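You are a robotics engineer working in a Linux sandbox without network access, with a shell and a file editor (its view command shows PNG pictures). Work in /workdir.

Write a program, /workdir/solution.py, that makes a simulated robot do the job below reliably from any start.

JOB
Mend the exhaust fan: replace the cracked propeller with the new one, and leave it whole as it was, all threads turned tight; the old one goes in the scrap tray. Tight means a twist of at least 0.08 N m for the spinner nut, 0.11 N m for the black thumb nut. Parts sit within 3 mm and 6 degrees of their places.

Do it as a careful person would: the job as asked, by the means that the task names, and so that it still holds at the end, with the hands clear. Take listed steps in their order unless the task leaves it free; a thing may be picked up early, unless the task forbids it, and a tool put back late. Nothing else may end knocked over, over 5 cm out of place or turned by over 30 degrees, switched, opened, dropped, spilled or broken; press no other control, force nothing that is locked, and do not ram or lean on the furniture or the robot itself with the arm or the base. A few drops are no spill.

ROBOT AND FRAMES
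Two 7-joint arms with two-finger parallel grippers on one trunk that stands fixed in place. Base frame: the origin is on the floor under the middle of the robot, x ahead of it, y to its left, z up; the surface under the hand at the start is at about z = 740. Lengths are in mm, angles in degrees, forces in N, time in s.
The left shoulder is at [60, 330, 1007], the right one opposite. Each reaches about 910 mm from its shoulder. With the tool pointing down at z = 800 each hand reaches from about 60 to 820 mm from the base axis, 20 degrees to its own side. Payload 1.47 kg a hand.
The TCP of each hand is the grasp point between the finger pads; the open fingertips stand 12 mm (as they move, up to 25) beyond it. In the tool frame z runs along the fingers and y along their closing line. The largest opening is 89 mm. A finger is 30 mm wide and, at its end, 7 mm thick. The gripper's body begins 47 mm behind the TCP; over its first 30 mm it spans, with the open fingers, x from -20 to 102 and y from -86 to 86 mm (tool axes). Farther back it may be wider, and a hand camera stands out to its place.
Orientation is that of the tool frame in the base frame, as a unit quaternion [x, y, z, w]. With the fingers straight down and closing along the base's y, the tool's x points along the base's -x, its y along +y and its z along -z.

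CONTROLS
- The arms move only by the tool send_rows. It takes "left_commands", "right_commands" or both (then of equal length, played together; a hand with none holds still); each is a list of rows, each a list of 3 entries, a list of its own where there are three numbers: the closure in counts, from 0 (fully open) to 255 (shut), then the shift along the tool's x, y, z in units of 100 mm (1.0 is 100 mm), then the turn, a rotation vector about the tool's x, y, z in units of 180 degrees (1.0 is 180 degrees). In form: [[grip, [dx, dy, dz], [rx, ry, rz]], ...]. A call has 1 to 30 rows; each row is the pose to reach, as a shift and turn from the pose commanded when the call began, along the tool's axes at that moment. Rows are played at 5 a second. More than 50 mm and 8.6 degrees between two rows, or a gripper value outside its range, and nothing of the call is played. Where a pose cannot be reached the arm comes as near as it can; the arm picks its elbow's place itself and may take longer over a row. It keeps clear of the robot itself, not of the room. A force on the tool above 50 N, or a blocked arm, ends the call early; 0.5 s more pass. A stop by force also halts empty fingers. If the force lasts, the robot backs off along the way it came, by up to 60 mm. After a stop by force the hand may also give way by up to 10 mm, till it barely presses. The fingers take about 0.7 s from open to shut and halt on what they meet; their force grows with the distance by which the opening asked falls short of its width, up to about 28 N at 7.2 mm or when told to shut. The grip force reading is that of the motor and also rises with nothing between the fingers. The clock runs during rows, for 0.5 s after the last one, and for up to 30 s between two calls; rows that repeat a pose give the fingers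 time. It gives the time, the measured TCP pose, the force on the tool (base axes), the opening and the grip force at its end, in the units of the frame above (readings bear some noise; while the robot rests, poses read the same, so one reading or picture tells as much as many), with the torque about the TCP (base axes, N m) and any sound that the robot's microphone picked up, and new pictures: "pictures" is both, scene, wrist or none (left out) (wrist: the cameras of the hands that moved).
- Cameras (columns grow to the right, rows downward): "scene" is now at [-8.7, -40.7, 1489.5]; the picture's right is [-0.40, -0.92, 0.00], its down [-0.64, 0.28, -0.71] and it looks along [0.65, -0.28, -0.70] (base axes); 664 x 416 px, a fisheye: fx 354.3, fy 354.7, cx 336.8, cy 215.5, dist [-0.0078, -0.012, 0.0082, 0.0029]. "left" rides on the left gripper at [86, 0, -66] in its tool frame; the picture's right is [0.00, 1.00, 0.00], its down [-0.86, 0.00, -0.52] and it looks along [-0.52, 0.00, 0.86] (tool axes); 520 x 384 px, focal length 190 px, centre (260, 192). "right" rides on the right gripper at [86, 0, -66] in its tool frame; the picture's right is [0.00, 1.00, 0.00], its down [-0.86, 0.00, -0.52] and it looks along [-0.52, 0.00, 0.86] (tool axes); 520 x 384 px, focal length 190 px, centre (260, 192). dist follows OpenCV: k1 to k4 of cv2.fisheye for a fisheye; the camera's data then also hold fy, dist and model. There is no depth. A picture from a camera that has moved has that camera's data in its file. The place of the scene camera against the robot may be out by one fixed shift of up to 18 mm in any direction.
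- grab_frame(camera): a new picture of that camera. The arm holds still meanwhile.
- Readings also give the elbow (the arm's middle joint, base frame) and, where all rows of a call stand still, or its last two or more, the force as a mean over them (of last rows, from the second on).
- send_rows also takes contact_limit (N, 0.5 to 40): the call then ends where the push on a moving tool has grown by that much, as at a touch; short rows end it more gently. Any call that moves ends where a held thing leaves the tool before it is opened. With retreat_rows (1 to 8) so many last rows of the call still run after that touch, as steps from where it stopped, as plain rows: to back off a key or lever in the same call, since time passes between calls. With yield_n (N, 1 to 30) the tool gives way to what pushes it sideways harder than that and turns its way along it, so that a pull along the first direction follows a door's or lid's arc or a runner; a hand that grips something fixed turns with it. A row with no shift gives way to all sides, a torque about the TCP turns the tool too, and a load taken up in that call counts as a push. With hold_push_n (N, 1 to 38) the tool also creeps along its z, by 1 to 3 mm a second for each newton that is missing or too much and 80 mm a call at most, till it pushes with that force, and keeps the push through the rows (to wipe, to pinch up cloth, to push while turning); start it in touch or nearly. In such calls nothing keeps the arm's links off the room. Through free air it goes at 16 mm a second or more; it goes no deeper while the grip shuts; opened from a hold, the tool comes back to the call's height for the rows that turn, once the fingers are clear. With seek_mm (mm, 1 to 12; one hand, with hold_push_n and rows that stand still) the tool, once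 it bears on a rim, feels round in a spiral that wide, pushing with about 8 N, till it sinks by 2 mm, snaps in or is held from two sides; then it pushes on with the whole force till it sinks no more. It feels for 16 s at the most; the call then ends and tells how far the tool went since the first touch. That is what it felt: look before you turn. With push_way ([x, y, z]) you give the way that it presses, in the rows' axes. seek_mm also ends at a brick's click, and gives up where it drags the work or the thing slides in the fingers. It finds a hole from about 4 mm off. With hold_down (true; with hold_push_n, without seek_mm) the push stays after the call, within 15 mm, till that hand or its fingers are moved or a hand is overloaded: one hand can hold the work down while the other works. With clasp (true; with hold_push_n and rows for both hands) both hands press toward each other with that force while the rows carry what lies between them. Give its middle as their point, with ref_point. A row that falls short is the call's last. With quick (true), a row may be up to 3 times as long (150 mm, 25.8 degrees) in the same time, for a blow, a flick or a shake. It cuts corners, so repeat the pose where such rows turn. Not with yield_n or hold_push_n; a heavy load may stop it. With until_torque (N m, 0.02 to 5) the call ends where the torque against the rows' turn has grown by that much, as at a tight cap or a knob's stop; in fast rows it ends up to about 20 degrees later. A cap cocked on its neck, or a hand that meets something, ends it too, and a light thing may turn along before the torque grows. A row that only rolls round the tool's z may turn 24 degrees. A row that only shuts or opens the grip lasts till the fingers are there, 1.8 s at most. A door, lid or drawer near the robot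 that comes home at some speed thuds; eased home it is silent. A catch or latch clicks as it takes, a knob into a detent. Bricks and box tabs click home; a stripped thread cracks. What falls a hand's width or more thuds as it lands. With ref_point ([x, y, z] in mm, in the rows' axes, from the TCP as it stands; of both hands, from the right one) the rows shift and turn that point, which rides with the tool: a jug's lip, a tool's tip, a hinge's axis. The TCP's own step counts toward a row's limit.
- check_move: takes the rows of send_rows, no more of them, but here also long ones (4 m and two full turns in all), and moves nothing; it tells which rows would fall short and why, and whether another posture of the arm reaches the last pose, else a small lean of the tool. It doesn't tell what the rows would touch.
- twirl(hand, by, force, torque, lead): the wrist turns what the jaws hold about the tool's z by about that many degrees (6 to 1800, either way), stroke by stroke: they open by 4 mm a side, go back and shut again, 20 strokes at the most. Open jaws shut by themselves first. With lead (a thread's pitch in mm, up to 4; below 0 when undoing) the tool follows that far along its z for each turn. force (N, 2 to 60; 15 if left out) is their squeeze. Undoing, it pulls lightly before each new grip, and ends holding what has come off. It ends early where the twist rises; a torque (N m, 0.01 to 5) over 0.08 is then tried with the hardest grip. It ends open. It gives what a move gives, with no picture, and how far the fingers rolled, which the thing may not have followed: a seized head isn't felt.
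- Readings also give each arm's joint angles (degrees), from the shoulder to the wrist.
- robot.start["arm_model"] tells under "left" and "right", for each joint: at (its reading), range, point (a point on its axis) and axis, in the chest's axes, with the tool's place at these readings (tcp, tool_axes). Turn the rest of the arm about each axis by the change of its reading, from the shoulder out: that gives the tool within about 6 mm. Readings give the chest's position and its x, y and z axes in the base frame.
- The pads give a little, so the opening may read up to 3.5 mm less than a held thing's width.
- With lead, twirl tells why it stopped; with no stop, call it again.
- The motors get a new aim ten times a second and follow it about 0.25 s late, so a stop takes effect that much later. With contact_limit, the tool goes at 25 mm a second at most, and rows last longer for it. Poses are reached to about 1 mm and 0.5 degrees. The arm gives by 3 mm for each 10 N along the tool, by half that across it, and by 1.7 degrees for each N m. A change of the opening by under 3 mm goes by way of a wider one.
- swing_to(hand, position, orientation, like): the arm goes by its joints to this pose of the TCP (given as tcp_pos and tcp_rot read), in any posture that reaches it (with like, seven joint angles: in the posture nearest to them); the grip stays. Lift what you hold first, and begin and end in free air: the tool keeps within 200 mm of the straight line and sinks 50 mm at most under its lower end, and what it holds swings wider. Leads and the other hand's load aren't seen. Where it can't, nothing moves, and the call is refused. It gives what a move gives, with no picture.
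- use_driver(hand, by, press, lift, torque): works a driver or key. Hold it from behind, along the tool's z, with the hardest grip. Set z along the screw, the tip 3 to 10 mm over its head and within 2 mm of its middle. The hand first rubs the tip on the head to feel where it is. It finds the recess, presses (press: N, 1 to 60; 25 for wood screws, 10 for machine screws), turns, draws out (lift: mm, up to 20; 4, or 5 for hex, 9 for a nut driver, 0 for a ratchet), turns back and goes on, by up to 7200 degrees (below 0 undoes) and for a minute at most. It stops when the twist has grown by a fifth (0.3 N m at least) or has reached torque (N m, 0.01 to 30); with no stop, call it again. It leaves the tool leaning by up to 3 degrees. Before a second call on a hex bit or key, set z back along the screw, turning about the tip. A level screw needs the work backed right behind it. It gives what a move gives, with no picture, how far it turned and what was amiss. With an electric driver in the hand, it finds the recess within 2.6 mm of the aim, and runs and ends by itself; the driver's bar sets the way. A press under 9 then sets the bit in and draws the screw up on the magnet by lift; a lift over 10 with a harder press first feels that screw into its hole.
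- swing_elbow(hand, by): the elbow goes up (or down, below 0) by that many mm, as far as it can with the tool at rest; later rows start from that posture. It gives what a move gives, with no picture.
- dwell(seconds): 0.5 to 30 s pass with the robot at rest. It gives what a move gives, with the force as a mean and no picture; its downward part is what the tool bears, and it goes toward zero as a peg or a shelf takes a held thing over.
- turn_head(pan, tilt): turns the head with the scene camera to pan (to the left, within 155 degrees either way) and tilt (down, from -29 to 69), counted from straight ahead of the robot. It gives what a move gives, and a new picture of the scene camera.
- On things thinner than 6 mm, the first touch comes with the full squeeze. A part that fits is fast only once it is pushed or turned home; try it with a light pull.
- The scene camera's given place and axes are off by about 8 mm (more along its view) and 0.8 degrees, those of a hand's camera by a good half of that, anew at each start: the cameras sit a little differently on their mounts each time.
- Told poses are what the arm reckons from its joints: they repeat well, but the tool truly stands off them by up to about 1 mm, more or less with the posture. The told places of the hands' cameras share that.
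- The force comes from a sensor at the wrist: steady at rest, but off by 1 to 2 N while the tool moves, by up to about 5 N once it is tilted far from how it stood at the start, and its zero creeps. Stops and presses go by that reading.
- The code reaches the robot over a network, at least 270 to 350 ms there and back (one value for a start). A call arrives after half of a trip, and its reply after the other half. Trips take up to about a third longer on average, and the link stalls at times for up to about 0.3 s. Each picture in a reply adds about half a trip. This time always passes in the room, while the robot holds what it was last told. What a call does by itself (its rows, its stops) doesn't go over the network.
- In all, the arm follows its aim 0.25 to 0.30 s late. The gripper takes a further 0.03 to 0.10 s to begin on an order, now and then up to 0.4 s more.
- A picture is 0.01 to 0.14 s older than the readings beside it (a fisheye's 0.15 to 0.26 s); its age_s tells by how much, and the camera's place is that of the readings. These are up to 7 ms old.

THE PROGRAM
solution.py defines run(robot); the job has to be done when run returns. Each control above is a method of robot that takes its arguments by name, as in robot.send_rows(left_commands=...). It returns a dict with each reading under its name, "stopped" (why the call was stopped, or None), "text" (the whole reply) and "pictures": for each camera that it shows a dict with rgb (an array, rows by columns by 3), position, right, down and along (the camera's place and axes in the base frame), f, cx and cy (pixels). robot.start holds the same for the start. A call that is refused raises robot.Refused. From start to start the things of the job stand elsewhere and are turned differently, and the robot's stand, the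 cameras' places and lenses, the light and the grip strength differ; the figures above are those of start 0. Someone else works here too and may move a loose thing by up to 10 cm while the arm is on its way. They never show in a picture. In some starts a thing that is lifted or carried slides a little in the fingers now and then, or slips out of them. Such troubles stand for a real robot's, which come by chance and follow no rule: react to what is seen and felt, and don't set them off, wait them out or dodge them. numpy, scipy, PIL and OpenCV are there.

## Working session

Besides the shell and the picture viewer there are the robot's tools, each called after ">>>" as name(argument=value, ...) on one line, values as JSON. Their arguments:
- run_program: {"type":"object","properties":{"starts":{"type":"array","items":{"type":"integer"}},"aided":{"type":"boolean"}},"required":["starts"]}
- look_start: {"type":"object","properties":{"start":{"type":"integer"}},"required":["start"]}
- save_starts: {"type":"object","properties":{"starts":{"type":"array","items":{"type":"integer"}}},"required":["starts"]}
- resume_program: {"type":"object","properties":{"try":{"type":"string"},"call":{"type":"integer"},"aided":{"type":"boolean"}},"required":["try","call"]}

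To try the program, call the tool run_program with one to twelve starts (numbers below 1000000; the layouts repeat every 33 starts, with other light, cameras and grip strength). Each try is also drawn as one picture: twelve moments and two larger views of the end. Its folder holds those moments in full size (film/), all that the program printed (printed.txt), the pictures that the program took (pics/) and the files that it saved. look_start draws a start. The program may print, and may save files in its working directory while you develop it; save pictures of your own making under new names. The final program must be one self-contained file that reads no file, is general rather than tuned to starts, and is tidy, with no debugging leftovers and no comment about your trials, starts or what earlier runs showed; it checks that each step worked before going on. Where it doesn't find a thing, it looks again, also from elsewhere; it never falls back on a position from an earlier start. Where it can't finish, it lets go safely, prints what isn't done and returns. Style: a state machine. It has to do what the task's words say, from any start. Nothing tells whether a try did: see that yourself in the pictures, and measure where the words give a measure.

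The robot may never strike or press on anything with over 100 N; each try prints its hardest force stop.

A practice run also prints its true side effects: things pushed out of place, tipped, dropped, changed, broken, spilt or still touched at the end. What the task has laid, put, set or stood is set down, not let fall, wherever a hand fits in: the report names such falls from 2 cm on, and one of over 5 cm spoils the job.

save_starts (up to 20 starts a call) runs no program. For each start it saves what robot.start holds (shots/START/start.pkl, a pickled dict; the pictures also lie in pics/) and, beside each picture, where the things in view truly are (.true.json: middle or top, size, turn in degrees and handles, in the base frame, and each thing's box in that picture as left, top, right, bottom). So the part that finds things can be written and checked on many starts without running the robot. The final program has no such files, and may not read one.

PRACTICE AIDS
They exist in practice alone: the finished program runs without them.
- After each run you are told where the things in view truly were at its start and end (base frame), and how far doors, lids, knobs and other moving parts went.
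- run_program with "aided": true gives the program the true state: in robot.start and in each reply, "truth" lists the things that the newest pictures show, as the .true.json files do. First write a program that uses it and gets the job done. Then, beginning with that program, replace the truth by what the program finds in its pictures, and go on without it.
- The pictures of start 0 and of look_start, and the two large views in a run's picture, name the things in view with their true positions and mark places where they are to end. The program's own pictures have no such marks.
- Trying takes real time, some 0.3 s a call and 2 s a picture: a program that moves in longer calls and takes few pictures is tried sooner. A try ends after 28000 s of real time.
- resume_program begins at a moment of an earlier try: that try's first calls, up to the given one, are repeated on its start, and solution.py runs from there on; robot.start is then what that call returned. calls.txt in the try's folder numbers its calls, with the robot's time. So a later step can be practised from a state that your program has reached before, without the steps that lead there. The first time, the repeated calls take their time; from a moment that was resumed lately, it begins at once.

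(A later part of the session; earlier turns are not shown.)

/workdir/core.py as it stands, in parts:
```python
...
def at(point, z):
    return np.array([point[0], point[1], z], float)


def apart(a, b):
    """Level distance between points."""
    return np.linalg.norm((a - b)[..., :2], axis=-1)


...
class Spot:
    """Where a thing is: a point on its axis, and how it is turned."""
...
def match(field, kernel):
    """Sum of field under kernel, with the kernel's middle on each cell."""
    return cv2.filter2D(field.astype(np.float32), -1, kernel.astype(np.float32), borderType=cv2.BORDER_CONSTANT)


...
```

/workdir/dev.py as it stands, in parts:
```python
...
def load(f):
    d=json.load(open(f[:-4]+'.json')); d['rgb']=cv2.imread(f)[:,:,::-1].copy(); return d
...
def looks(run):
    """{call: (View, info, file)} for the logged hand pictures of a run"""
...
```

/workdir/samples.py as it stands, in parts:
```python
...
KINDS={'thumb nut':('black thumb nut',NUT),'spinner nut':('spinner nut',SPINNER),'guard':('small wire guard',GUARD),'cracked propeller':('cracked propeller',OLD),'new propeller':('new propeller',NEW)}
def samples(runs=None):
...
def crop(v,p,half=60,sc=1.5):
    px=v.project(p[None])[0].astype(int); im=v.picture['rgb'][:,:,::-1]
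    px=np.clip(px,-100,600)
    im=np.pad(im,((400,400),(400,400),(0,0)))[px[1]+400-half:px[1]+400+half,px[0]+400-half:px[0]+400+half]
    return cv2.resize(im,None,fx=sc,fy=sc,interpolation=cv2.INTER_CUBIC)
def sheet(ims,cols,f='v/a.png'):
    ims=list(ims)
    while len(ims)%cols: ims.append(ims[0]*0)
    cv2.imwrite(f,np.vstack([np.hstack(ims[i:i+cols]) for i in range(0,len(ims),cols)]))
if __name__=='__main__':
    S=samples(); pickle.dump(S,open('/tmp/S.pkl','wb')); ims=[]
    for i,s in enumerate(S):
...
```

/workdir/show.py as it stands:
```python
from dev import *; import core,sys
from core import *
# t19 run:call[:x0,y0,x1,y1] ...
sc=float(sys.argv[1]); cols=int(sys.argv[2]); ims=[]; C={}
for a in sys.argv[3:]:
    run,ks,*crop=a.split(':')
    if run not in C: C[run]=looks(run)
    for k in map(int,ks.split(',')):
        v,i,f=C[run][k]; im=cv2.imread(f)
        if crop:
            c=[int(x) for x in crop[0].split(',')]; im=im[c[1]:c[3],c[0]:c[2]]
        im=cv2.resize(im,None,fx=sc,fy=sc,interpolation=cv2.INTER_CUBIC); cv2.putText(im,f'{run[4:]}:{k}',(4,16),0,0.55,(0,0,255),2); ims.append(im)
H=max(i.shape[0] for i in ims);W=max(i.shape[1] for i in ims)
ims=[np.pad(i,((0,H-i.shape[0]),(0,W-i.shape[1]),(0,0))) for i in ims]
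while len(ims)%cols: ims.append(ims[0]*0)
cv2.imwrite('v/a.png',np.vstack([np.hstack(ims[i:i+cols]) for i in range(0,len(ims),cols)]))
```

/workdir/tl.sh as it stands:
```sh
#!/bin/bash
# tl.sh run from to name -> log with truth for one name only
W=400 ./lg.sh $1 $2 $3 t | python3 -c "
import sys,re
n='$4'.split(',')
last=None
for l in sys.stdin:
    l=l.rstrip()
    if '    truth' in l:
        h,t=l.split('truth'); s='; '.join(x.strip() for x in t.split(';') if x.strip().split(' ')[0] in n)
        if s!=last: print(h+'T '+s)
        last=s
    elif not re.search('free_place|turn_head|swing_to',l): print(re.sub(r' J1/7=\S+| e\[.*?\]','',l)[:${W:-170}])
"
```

View /workdir/v/a.png

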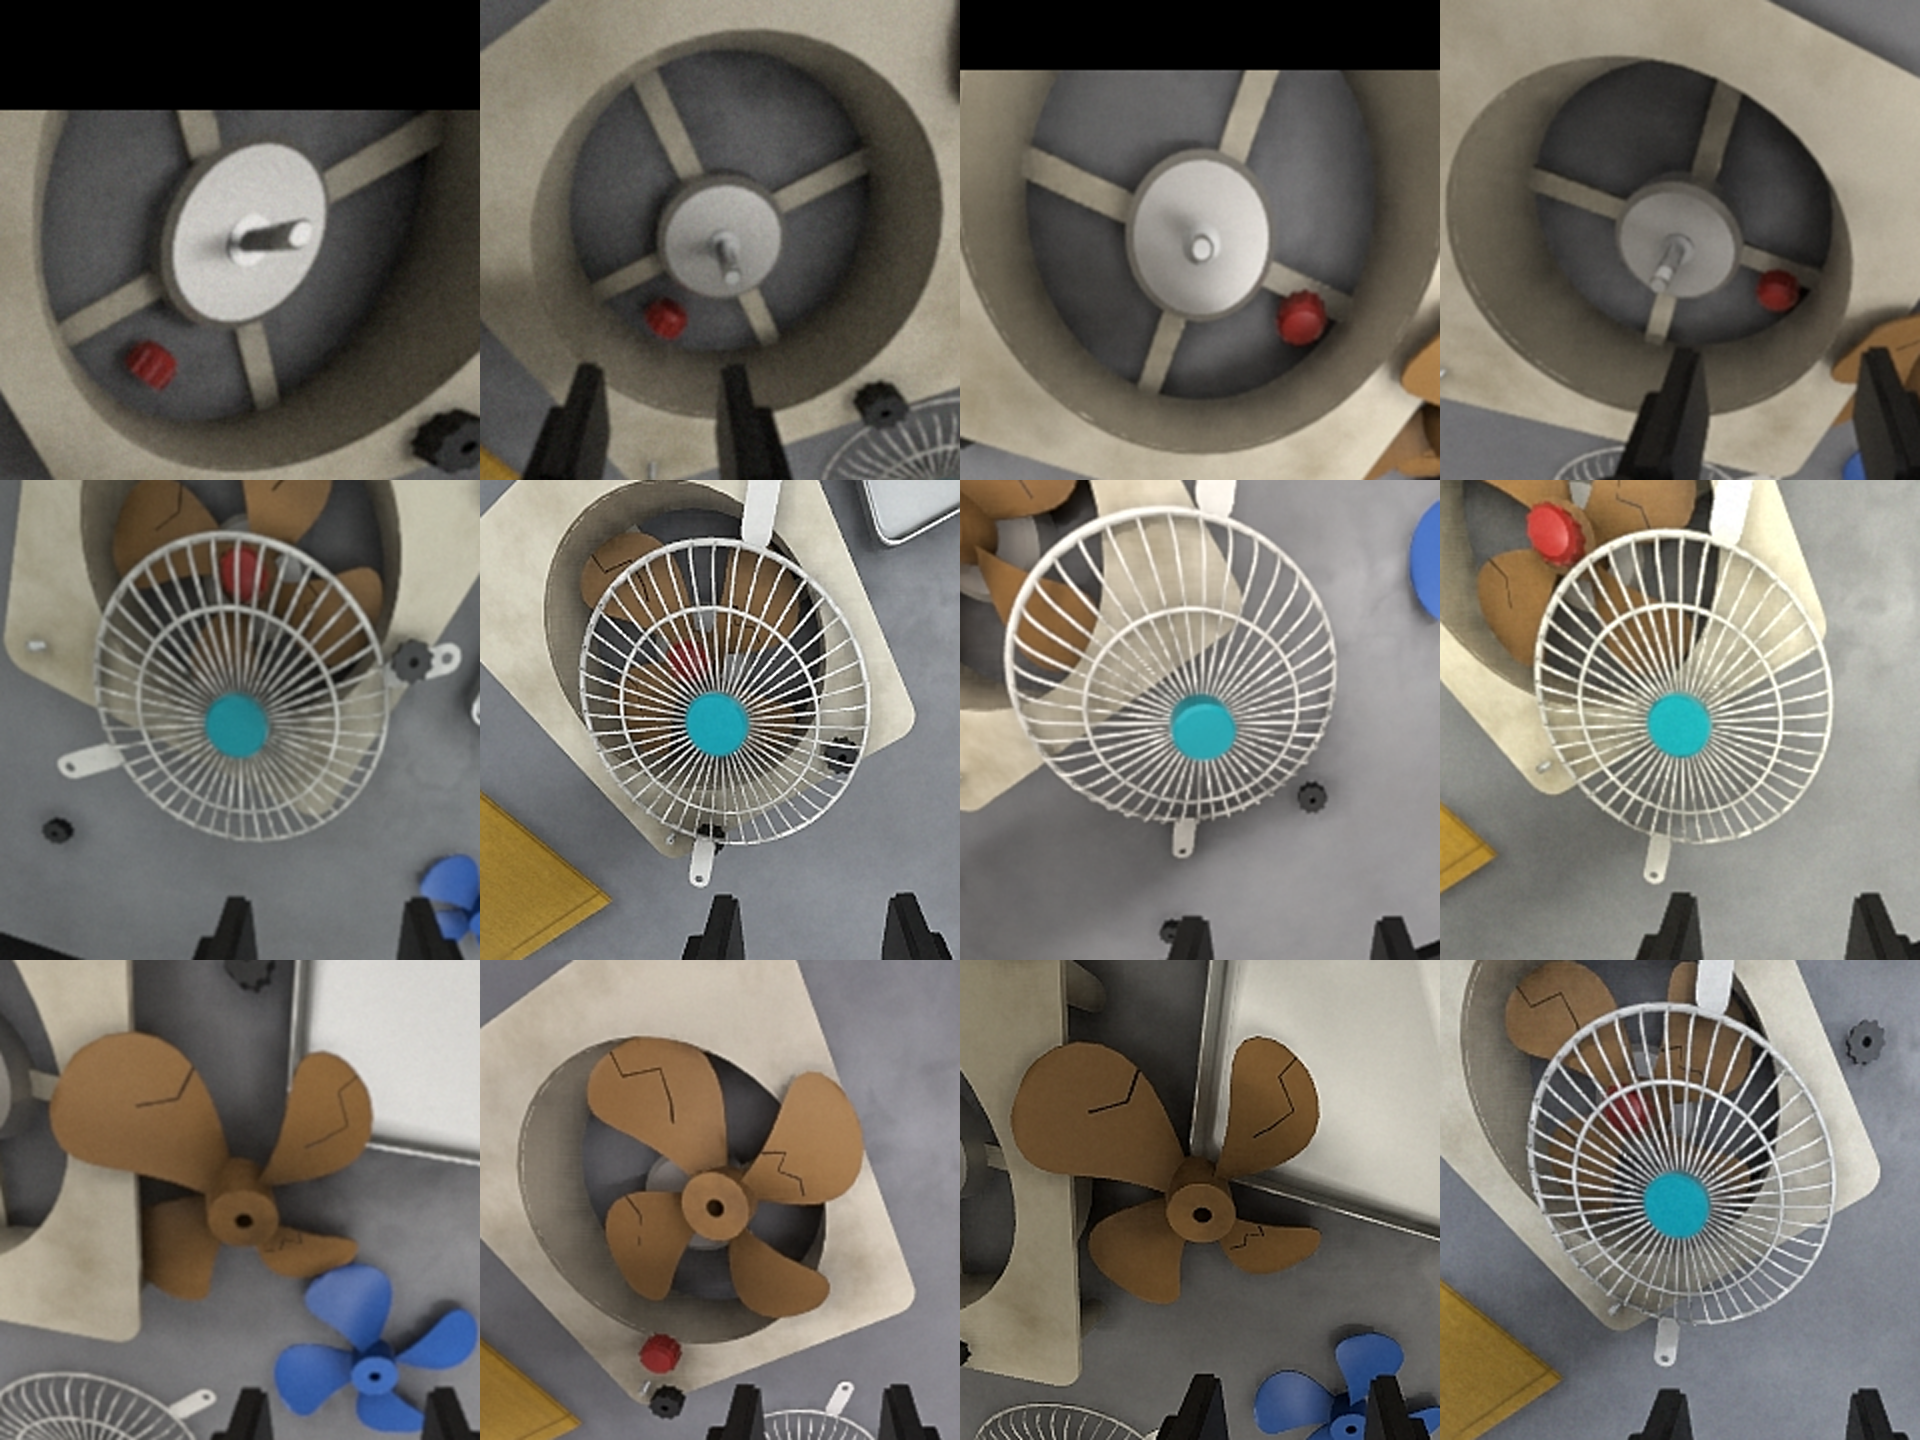

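```bash
cd /workdir; cat > t21.py <<'E'
from samples import *
S=pickle.load(open('/tmp/S.pkl','rb'))
def plan(vs,c,z,half=125,step=0.5):
    ims=[]
    for v in vs:
        pts,rgb,seen=v.plan(at(c,z),half,step); ims.append(rgb)
    im=np.clip(np.mean(ims,axis=0)*140,0,255).astype(np.uint8)[::-1,::-1,::-1].copy()
    n=im.shape[0]//2
    for r in (30,80): cv2.circle(im,(n,n),int(r/step),(0,0,255),1)
    for k in range(-120,121,20): cv2.circle(im,(n+int(k/step),n),1,(255,0,0),-1); cv2.circle(im,(n,n+int(k/step)),1,(255,0,0),-1)
    cv2.putText(im,str(z),(4,16),0,0.55,(0,0,255),2)
    return im
s=S[8]; ims=[plan(s['views'][:2],s['fan'].point,z,100) for z in (744,750,756,763)]
s=S[15]; 
ims2=[cv2.resize(crop(v,at(S[i]['fan'].point,770),130,1),(401,401),interpolation=cv2.INTER_CUBIC) for i,j in ((12,0),(1,0),(12,1),(1,2)) for v in [S[i]['wide'][j]]]
sheet(ims+ims2,4)
E
python3 t21.py
```

```text
(no output)
```

View /workdir/v/a.png

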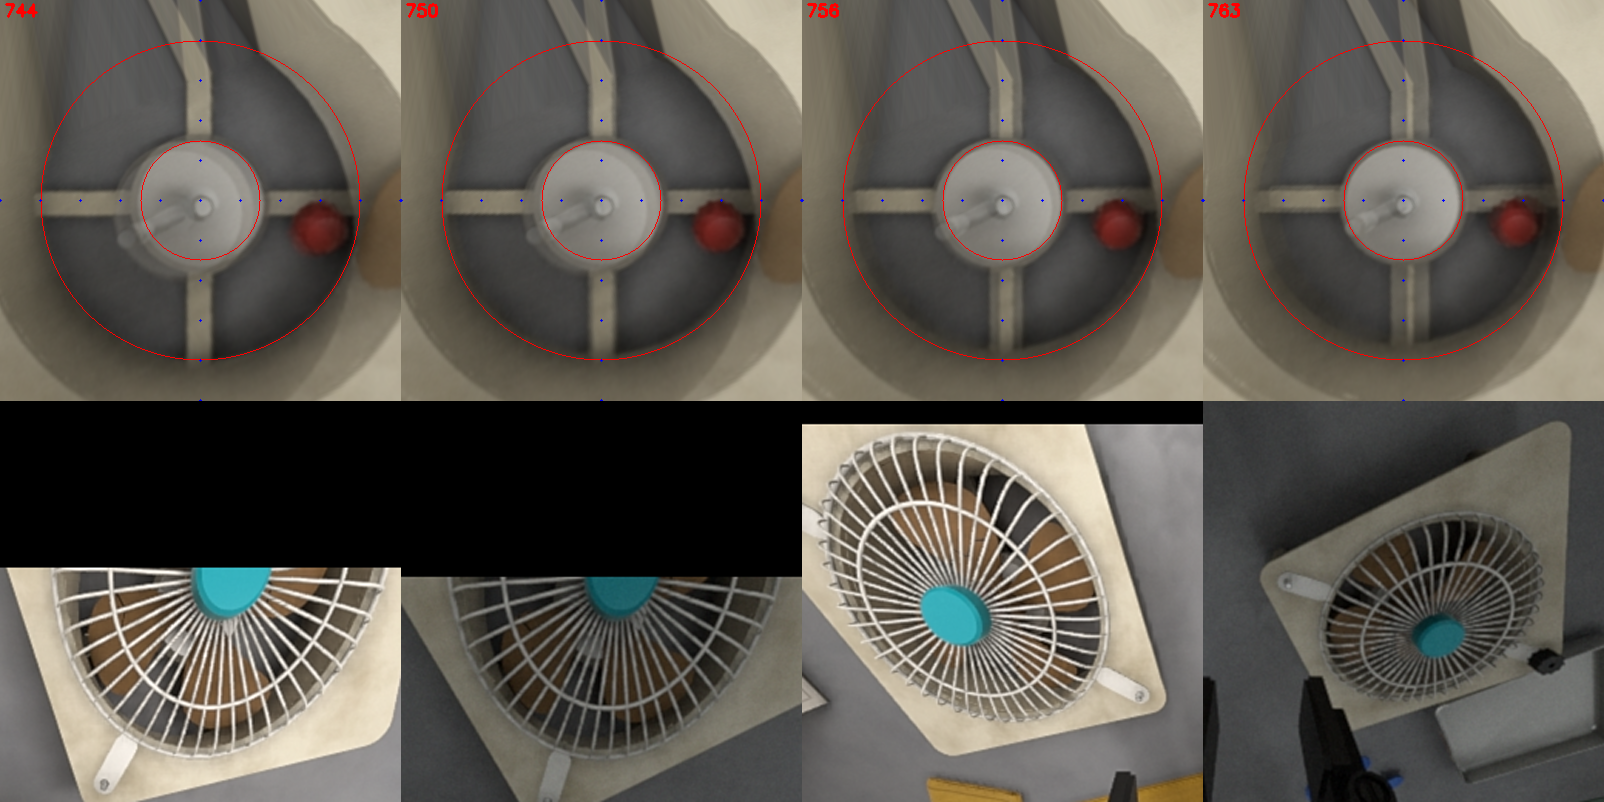

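```bash
cd /workdir
cat > mk_samples.py <<'E'
from samples import *
S=samples()
def nat(run,ks,name):
    A=looks(run); tn,kind=KINDS[name]
    T=[t for t in A[ks[-1]][1]['truth'] if t['name']==tn and t.get('tilt',0)>5] or [t for t in A[ks[-1]][1]['truth'] if t['name']==tn]
    F=[t for t in A[ks[-1]][1]['truth'] if t['name']=='exhaust fan']
    S.append(dict(run=run,kind=kind,truth=T[0],p=np.array(T[0]['centre']),ks=ks,views=[A[k][0] for k in ks],wide=[],fan=Spot(at(F[0]['centre'],802),135) if F else None,drop='nat'))
nat('014_start3',[283,284],'thumb nut'); nat('014_start3',[292,293],'thumb nut'); nat('014_start14',[306,307],'thumb nut'); nat('014_start14',[310,311],'thumb nut')
nat('014_start11',[128,129,130],'spinner nut'); nat('014_start11',[159,160],'cracked propeller'); nat('014_start11',[174,175],'cracked propeller'); nat('013_start0',[123,124],'cracked propeller'); nat('013_start24',[144,145],'cracked propeller')
pickle.dump(S,open('/tmp/S.pkl','wb'))
# normal pairs
N=[]
for run in sorted(r[5:] for r in glob.glob('runs/014_*')):
    A=looks(run); n=0
    for l in open(f'runs/{run}/log.txt'):
        m=re.match(r'\s*(\d+).*find_part\((.*?), \[(.*?)\], 40, (.*)\) -> \(',l)
        if m:
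            c=int(m[1]); tn,kind=KINDS[m[2]]; guess=np.array([float(x) for x in m[3].split()])
            if c-1 not in A: continue
            T=[t for t in A[c][1]['truth'] if t['name']==tn]
            if not T: continue
            t=min(T,key=lambda t:apart(np.array(t['centre']),guess))
            if t.get('tilt',0)>1 or t['centre'][2]>760: continue
            N.append(dict(run=run,kind=kind,truth=t,p=np.array(t['centre']),ks=[c-1,c],views=[A[c-1][0],A[c][0]],wide=[],fan=None,guess=guess))
pickle.dump(N,open('/tmp/N.pkl','wb')); print(len(S),len(N))
# single views: held, pre-grasp, after set-down
H=[]
for run in sorted(r[5:] for r in glob.glob('runs/014_*')):
    A=looks(run)
    for l in open(f'runs/{run}/log.txt'):
        m=re.match(r'\s*(\d+).*fit_part\[(\w+)\]\((.*?), \[(.*?)\]\) -> (.*)',l)
        if m and m[2]!='inspect':
            c=int(m[1]); tn,kind=KINDS[m[3]]; guess=np.array([float(x) for x in m[4].split()])
            T=[t for t in A[c][1]['truth'] if t['name']==tn]
            if not T: continue
            t=min(T,key=lambda t:apart(np.array(t['centre']),guess))
            if t.get('tilt',0)>3: continue
            H.append(dict(run=run,k=c,who=m[2],kind=kind,foot=guess,view=A[c][0],p=np.array(t['centre']),old=m[5],lean=A[c][1]['pose'][2]))
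pickle.dump(H,open('/tmp/H.pkl','wb')); print(len(H))
E
python3 mk_samples.py; ls -la /tmp/*.pkl
```

```text
44 76
216
-rw-r--r-- 1 agent agent 647150430 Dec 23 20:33 /tmp/H.pkl
-rw-r--r-- 1 agent agent 455399329 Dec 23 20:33 /tmp/N.pkl
-rw-r--r-- 1 agent agent    456405 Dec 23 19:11 /tmp/R.pkl
-rw-r--r-- 1 agent agent 686335599 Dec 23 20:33 /tmp/S.pkl
```

```bash
cd /workdir; ls; wc -l src/*; cat build.py; cat src/p0_head.py src/p1_view.py
```

```text
build.py
core.py
dev.py
dev1.py
devlog.py
ex1.py
ex2.py
ex3.py
ex4.py
ex5.py
ex6.py
ex7.py
ex8.py
lg.sh
lib0.py
log.txt
mk_samples.py
mont.py
pics
reg1.py
runs
samples.py
shots
show.py
solution.py
src
src_v1
start0
t1.py
t10.py
t11.py
t12.py
t13.py
t14.py
t15.py
t16.py
t17.py
t18.py
t19.py
t2.py
t20.py
t21.py
t3.py
t4.py
t5.py
t6.py
t7.py
t8.py
t9.py
tl.sh
tools_list.py
v
   24 src/p0_head.py
  250 src/p1_view.py
  352 src/p2_find.py
  274 src/p3_arm.py
  650 src/p4_job.py
 1550 total
import glob,sys
src=''.join(open(f).read() for f in sorted(glob.glob('/workdir/src/p*.py')))
open('/workdir/core.py','w').write(src)
if len(sys.argv)>1:
    extra=''.join(open(f).read() for f in sys.argv[1:] if f!='final')
    open('/workdir/solution.py','w').write(src+extra)
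"""Mend the exhaust fan: swap the cracked propeller for the new one.

Lengths are in mm, angles in degrees and forces in N, all in the robot's base frame.
"""
import math
from collections import Counter
from contextlib import suppress
from dataclasses import dataclass, replace
from enum import Enum

import cv2
import numpy as np
from scipy.optimize import least_squares
from scipy.spatial.transform import Rotation

UP = np.array([0.0, 0.0, 1.0])

# The fan and the things round it. Heights of the fan's features are given above the floor.
TABLE_Z = 740.0
PLATE_Z, PLATE_HALF, PLATE_CORNER = 802.0, 105.0, 14.0
STUD_RADIUS, STUD_TOP = 121.6, 813.0
GUARD_RING, TAB_HALF, TAB_THICKNESS = 87.5, 7.5, 2.0
TRAY_HALF, TRAY_FLOOR, TRAY_RIM = 95.0, 744.0, 765.0


# ---------------------------------------------------------------- geometry

def unit(angle):
    """Level unit vector (or vectors) with this bearing."""
    angle = np.radians(angle)
    return np.stack([np.cos(angle), np.sin(angle), np.zeros_like(angle)], axis=-1)


def bearing(vector):
    return math.degrees(math.atan2(vector[1], vector[0]))


def wrap(angle, period=360.0):
    return (angle + period / 2) % period - period / 2


def at(point, z):
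    return np.array([point[0], point[1], z], float)


def apart(a, b):
    """Level distance between points."""
    return np.linalg.norm((a - b)[..., :2], axis=-1)


def first_of(results):
    return next((result for result in results if result is not None), None)


@dataclass
class Spot:
    """Where a thing is: a point on its axis, and how it is turned."""
    point: np.ndarray
    yaw: float = 0.0


# ---------------------------------------------------------------- pictures

def ramp(value, low, high):
    return np.clip((value - low) / (high - low), 0.0, 1.0)


def shares(rgb):
    """Each colour channel against the mean of the three, and that mean (1 is the table's)."""
    level = rgb.mean(axis=-1)
    share = rgb / (level[..., None] + 0.04)
    return share[..., 0], share[..., 1], share[..., 2], level


def cream(rgb):
    r, g, b, level = shares(rgb)
    return ramp(r - b, 0.05, 0.10) * ramp(r - b, 0.42, 0.30) * ramp(level, 0.62, 0.82)


def teal(rgb):
    r, g, b, level = shares(rgb)
    glare = ramp(level, 0.9, 1.5)
    return ramp(g - r, 0.35 - 0.31 * glare, 0.65 - 0.55 * glare) * ramp(b - g, 0.35 - 0.22 * glare, 0.20 - 0.12 * glare)


def blue(rgb):
    r, g, b, _ = shares(rgb)
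    return ramp(b - r, 0.22, 0.42) * ramp(b - g, 0.15, 0.28)


def brown(rgb):
    r, g, b, _ = shares(rgb)
    return ramp(r - g, 0.16, 0.26) * ramp(r - g, 0.85, 0.65) * ramp(b, 0.30, 0.42) * ramp(g - b, 0.08, 0.16)


def red(rgb):
    r, g, b, _ = shares(rgb)
    return ramp(r - g, 0.45, 0.80) * ramp(g - b, 0.30, 0.15)


def black(rgb):
    r, _, b, level = shares(rgb)
    return ramp(level, 0.62, 0.48) * ramp(abs(r - b), 0.40, 0.25)


def dark(rgb):
    r, _, b, level = shares(rgb)
    return ramp(level, 0.90, 0.76) * ramp(abs(r - b), 0.30, 0.18)


def white(rgb):
    r, _, b, level = shares(rgb)
    return ramp(level, 1.15, 1.35) * ramp(r - b, 0.13, 0.08)


def table_colour(rgb):
    """The colour of the grey that fills most of a picture."""
    pixels = rgb[::3, ::3].reshape(-1, 3).astype(np.float32) + 1
    level = pixels.mean(axis=1)
    grey = pixels[(np.ptp(pixels, axis=1) < 0.18 * level) & (level > 50) & (level < 180)]
    if len(grey) < 200:
        return np.full(3, 120.0, np.float32)
    level = grey.mean(axis=1, keepdims=True)
    return np.median(grey / level, axis=0) * np.median(level)


class View:
    """A picture, scaled so that the table reads (1, 1, 1), with the pose of its camera."""

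    def __init__(self, picture, position=None, axes=None, grey=None):
        self.picture = picture
        self.grey = table_colour(picture["rgb"]) if grey is None else grey
        self.rgb = picture["rgb"].astype(np.float32) / self.grey.astype(np.float32)
        self.told_position = np.array(picture["position"] if position is None else position, float)
        self.told_axes = np.array([picture[k] for k in ("right", "down", "along")] if axes is None else axes, float)
        self.position, self.axes = self.told_position, self.told_axes

    def remount(self, error):
        """Apply a mounting error: a shift and a turn, both in the camera's own axes."""
        self.position = self.told_position + error[:3] @ self.told_axes
        self.axes = cv2.Rodrigues(np.radians(error[3:]))[0].T @ self.told_axes
        return self

    def project(self, points):
        q = (points - self.position) @ self.axes.T
        p = self.picture
        if p.get("model") == "fisheye":
            radius = np.hypot(q[..., 0], q[..., 1]) + 1e-9
            angle = np.arctan2(radius, q[..., 2])
            scale = angle * np.polyval([*p["dist"][::-1], 1.0], angle ** 2) / radius
        else:
            scale = 1.0 / np.maximum(q[..., 2], 1e-3)
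        return np.stack([p["cx"] - 0.5 + p["f"] * q[..., 0] * scale,
                         p["cy"] - 0.5 + p.get("fy", p["f"]) * q[..., 1] * scale], axis=-1)

    def behind(self, point, z):
        """Where the line of sight through the point is at this height."""
        sight = point - self.position
        return self.position + sight * (z - self.position[2]) / sight[2]

    def read(self, pixels):
        """Colours at these pixels, and which of them lie in the picture."""
        pixels = np.clip(pixels, -10, 10000).astype(np.float32)
        flat = pixels.reshape(-1, pixels.shape[-2], 2)
        rgb = cv2.remap(self.rgb, flat, None, cv2.INTER_LINEAR, borderMode=cv2.BORDER_REPLICATE)
        rows, columns = self.rgb.shape[:2]
        seen = (pixels >= 0).all(axis=-1) & (pixels[..., 0] <= columns - 1) & (pixels[..., 1] <= rows - 1)
        return rgb.reshape(*pixels.shape[:-1], 3), seen

    def share(self, colour, points):
        """How much of this colour lies at those of the points that are in the picture."""
        rgb, seen = self.read(self.project(points))
        return float(colour(rgb)[seen].mean()) if seen.any() else 0.0

    def plan(self, centre, half, step, yaw=0.0):
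        """The level plane through centre as seen from above: points, colours, in-picture mask."""
        x, y = grid(half, step, -yaw)
        points = np.stack([x, y, np.zeros_like(x)], axis=-1) + centre
        return (points, *self.read(self.project(points)))

    def edges(self, points, normals, reach, border):
        """Look along each normal for an edge that border(inner, outer) likes.

        Gives the edges' pixels, their normals in the picture and which points had one.
        """
        pixels = self.project(points)
        along = self.project(points + 0.5 * np.cross(UP, normals)) - pixels
        across = np.stack([along[:, 1], -along[:, 0]], axis=1)
        across *= np.sign(((self.project(points + 0.5 * normals) - pixels) * across).sum(axis=1))[:, None]
        across /= np.linalg.norm(across, axis=1, keepdims=True) + 1e-9
        ticks = np.arange(-reach - 2.0, reach + 2.01, 0.5)
        rgb, seen = self.read(pixels[:, None] + ticks[:, None] * across[:, None])
        slope = np.linalg.norm(rgb[:, 5:-3] - rgb[:, 3:-5], axis=-1)
        fit = border(rgb[:, :-8], rgb[:, 8:]) * seen[:, :-8] * seen[:, 8:]
        ticks = ticks[4:-4]
        score = slope * fit * (1 - 0.4 * (ticks / reach) ** 2)
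        index, best = np.arange(len(points)), score.argmax(axis=1)
        near = np.clip(best[:, None] + np.arange(-3, 4), 0, len(ticks) - 1)
        weight = np.maximum(slope[index[:, None], near] - 0.4 * slope[index, best, None], 0) + 1e-9
        offset = (weight * ticks[near]).sum(axis=1) / weight.sum(axis=1)
        return pixels + offset[:, None] * across, across, (score[index, best] > 0.025) & (fit[index, best] > 0.3)


def crossing(views, points):
    """Where the lines of sight through the points meet, and by how much they miss each other."""
    sights = [point - view.position for view, point in zip(views, points)]
    across = [np.eye(3) - np.outer(sight, sight) / (sight @ sight) for sight in sights]
    meeting = np.linalg.pinv(sum(across)) @ sum(plane @ point for plane, point in zip(across, points))
    return meeting, sum(np.linalg.norm(plane @ (meeting - point)) for plane, point in zip(across, points))


def fit_outline(views, outline, start, spread, border, reaches):
    """Fit outline(values, view) -> (points, normals) to the edges in the views.

    spread says how far each value may lie from its start; reaches are the search widths in
    pixels, round by round. Gives the values and which points of the outline an edge agrees with.
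    """
    start, spread = np.array(start, float), np.array(spread, float)
    values = start

    def misses(trial):
        return np.concatenate([((view.project(outline(trial, view)[0]) - pixels) * across).sum(axis=1)
                               for view, (pixels, across, _) in zip(views, found)])

    for reach in reaches:
        found = [view.edges(*outline(values, view), reach, border) for view in views]
        usable = np.concatenate([f[2] for f in found])
        scale = max(0.35, reach / 8)

        def residuals(trial):
            miss = misses(trial)[usable] / scale
            return np.concatenate([np.sign(miss) * np.sqrt(np.log1p(miss ** 2)), (trial - start) / spread])

        values = least_squares(residuals, values, method="lm", xtol=1e-5, ftol=1e-4, max_nfev=40 * len(start)).x
    return values, usable & (abs(misses(values)) < 0.9)


def rounded_square(half, corner, spacing):
    """Points and outward normals of a square with round corners, about the origin."""
    run = np.linspace(corner - half, half - corner, round(2 * (half - corner) / spacing) + 1)
    bend = np.array([22.5, 45.0, 67.5])
    points, normals = [], []
    for side in (0.0, 90.0, 180.0, 270.0):
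        out, on = unit(side), unit(side + 90)
        points += [half * out + run[:, None] * on, (half - corner) * (out + on) + corner * unit(side + bend)]
        normals += [np.tile(out, (len(run), 1)), unit(side + bend)]
    return np.concatenate(points), np.concatenate(normals)


def turned(vectors, yaw):
    return vectors @ np.array([unit(yaw), unit(yaw + 90), UP])


def match(field, kernel):
    """Sum of field under kernel, with the kernel's middle on each cell."""
    return cv2.filter2D(field.astype(np.float32), -1, kernel.astype(np.float32), borderType=cv2.BORDER_CONSTANT)


def grid(half, step, yaw=0.0):
    """Coordinates of a square grid's cells in axes turned by yaw."""
    ticks = np.arange(-round(half / step), round(half / step) + 1) * step
    x, y = np.meshgrid(ticks, ticks, indexing="ij")
    c, s = unit(yaw)[:2]
    return c * x + s * y, c * y - s * x


def contrast(inside, outside):
    return inside / inside.sum() - outside / outside.sum()


def peak(score, points):
    index = np.unravel_index(score.argmax(), score.shape)
    return float(score[index]), points[index].copy()
```

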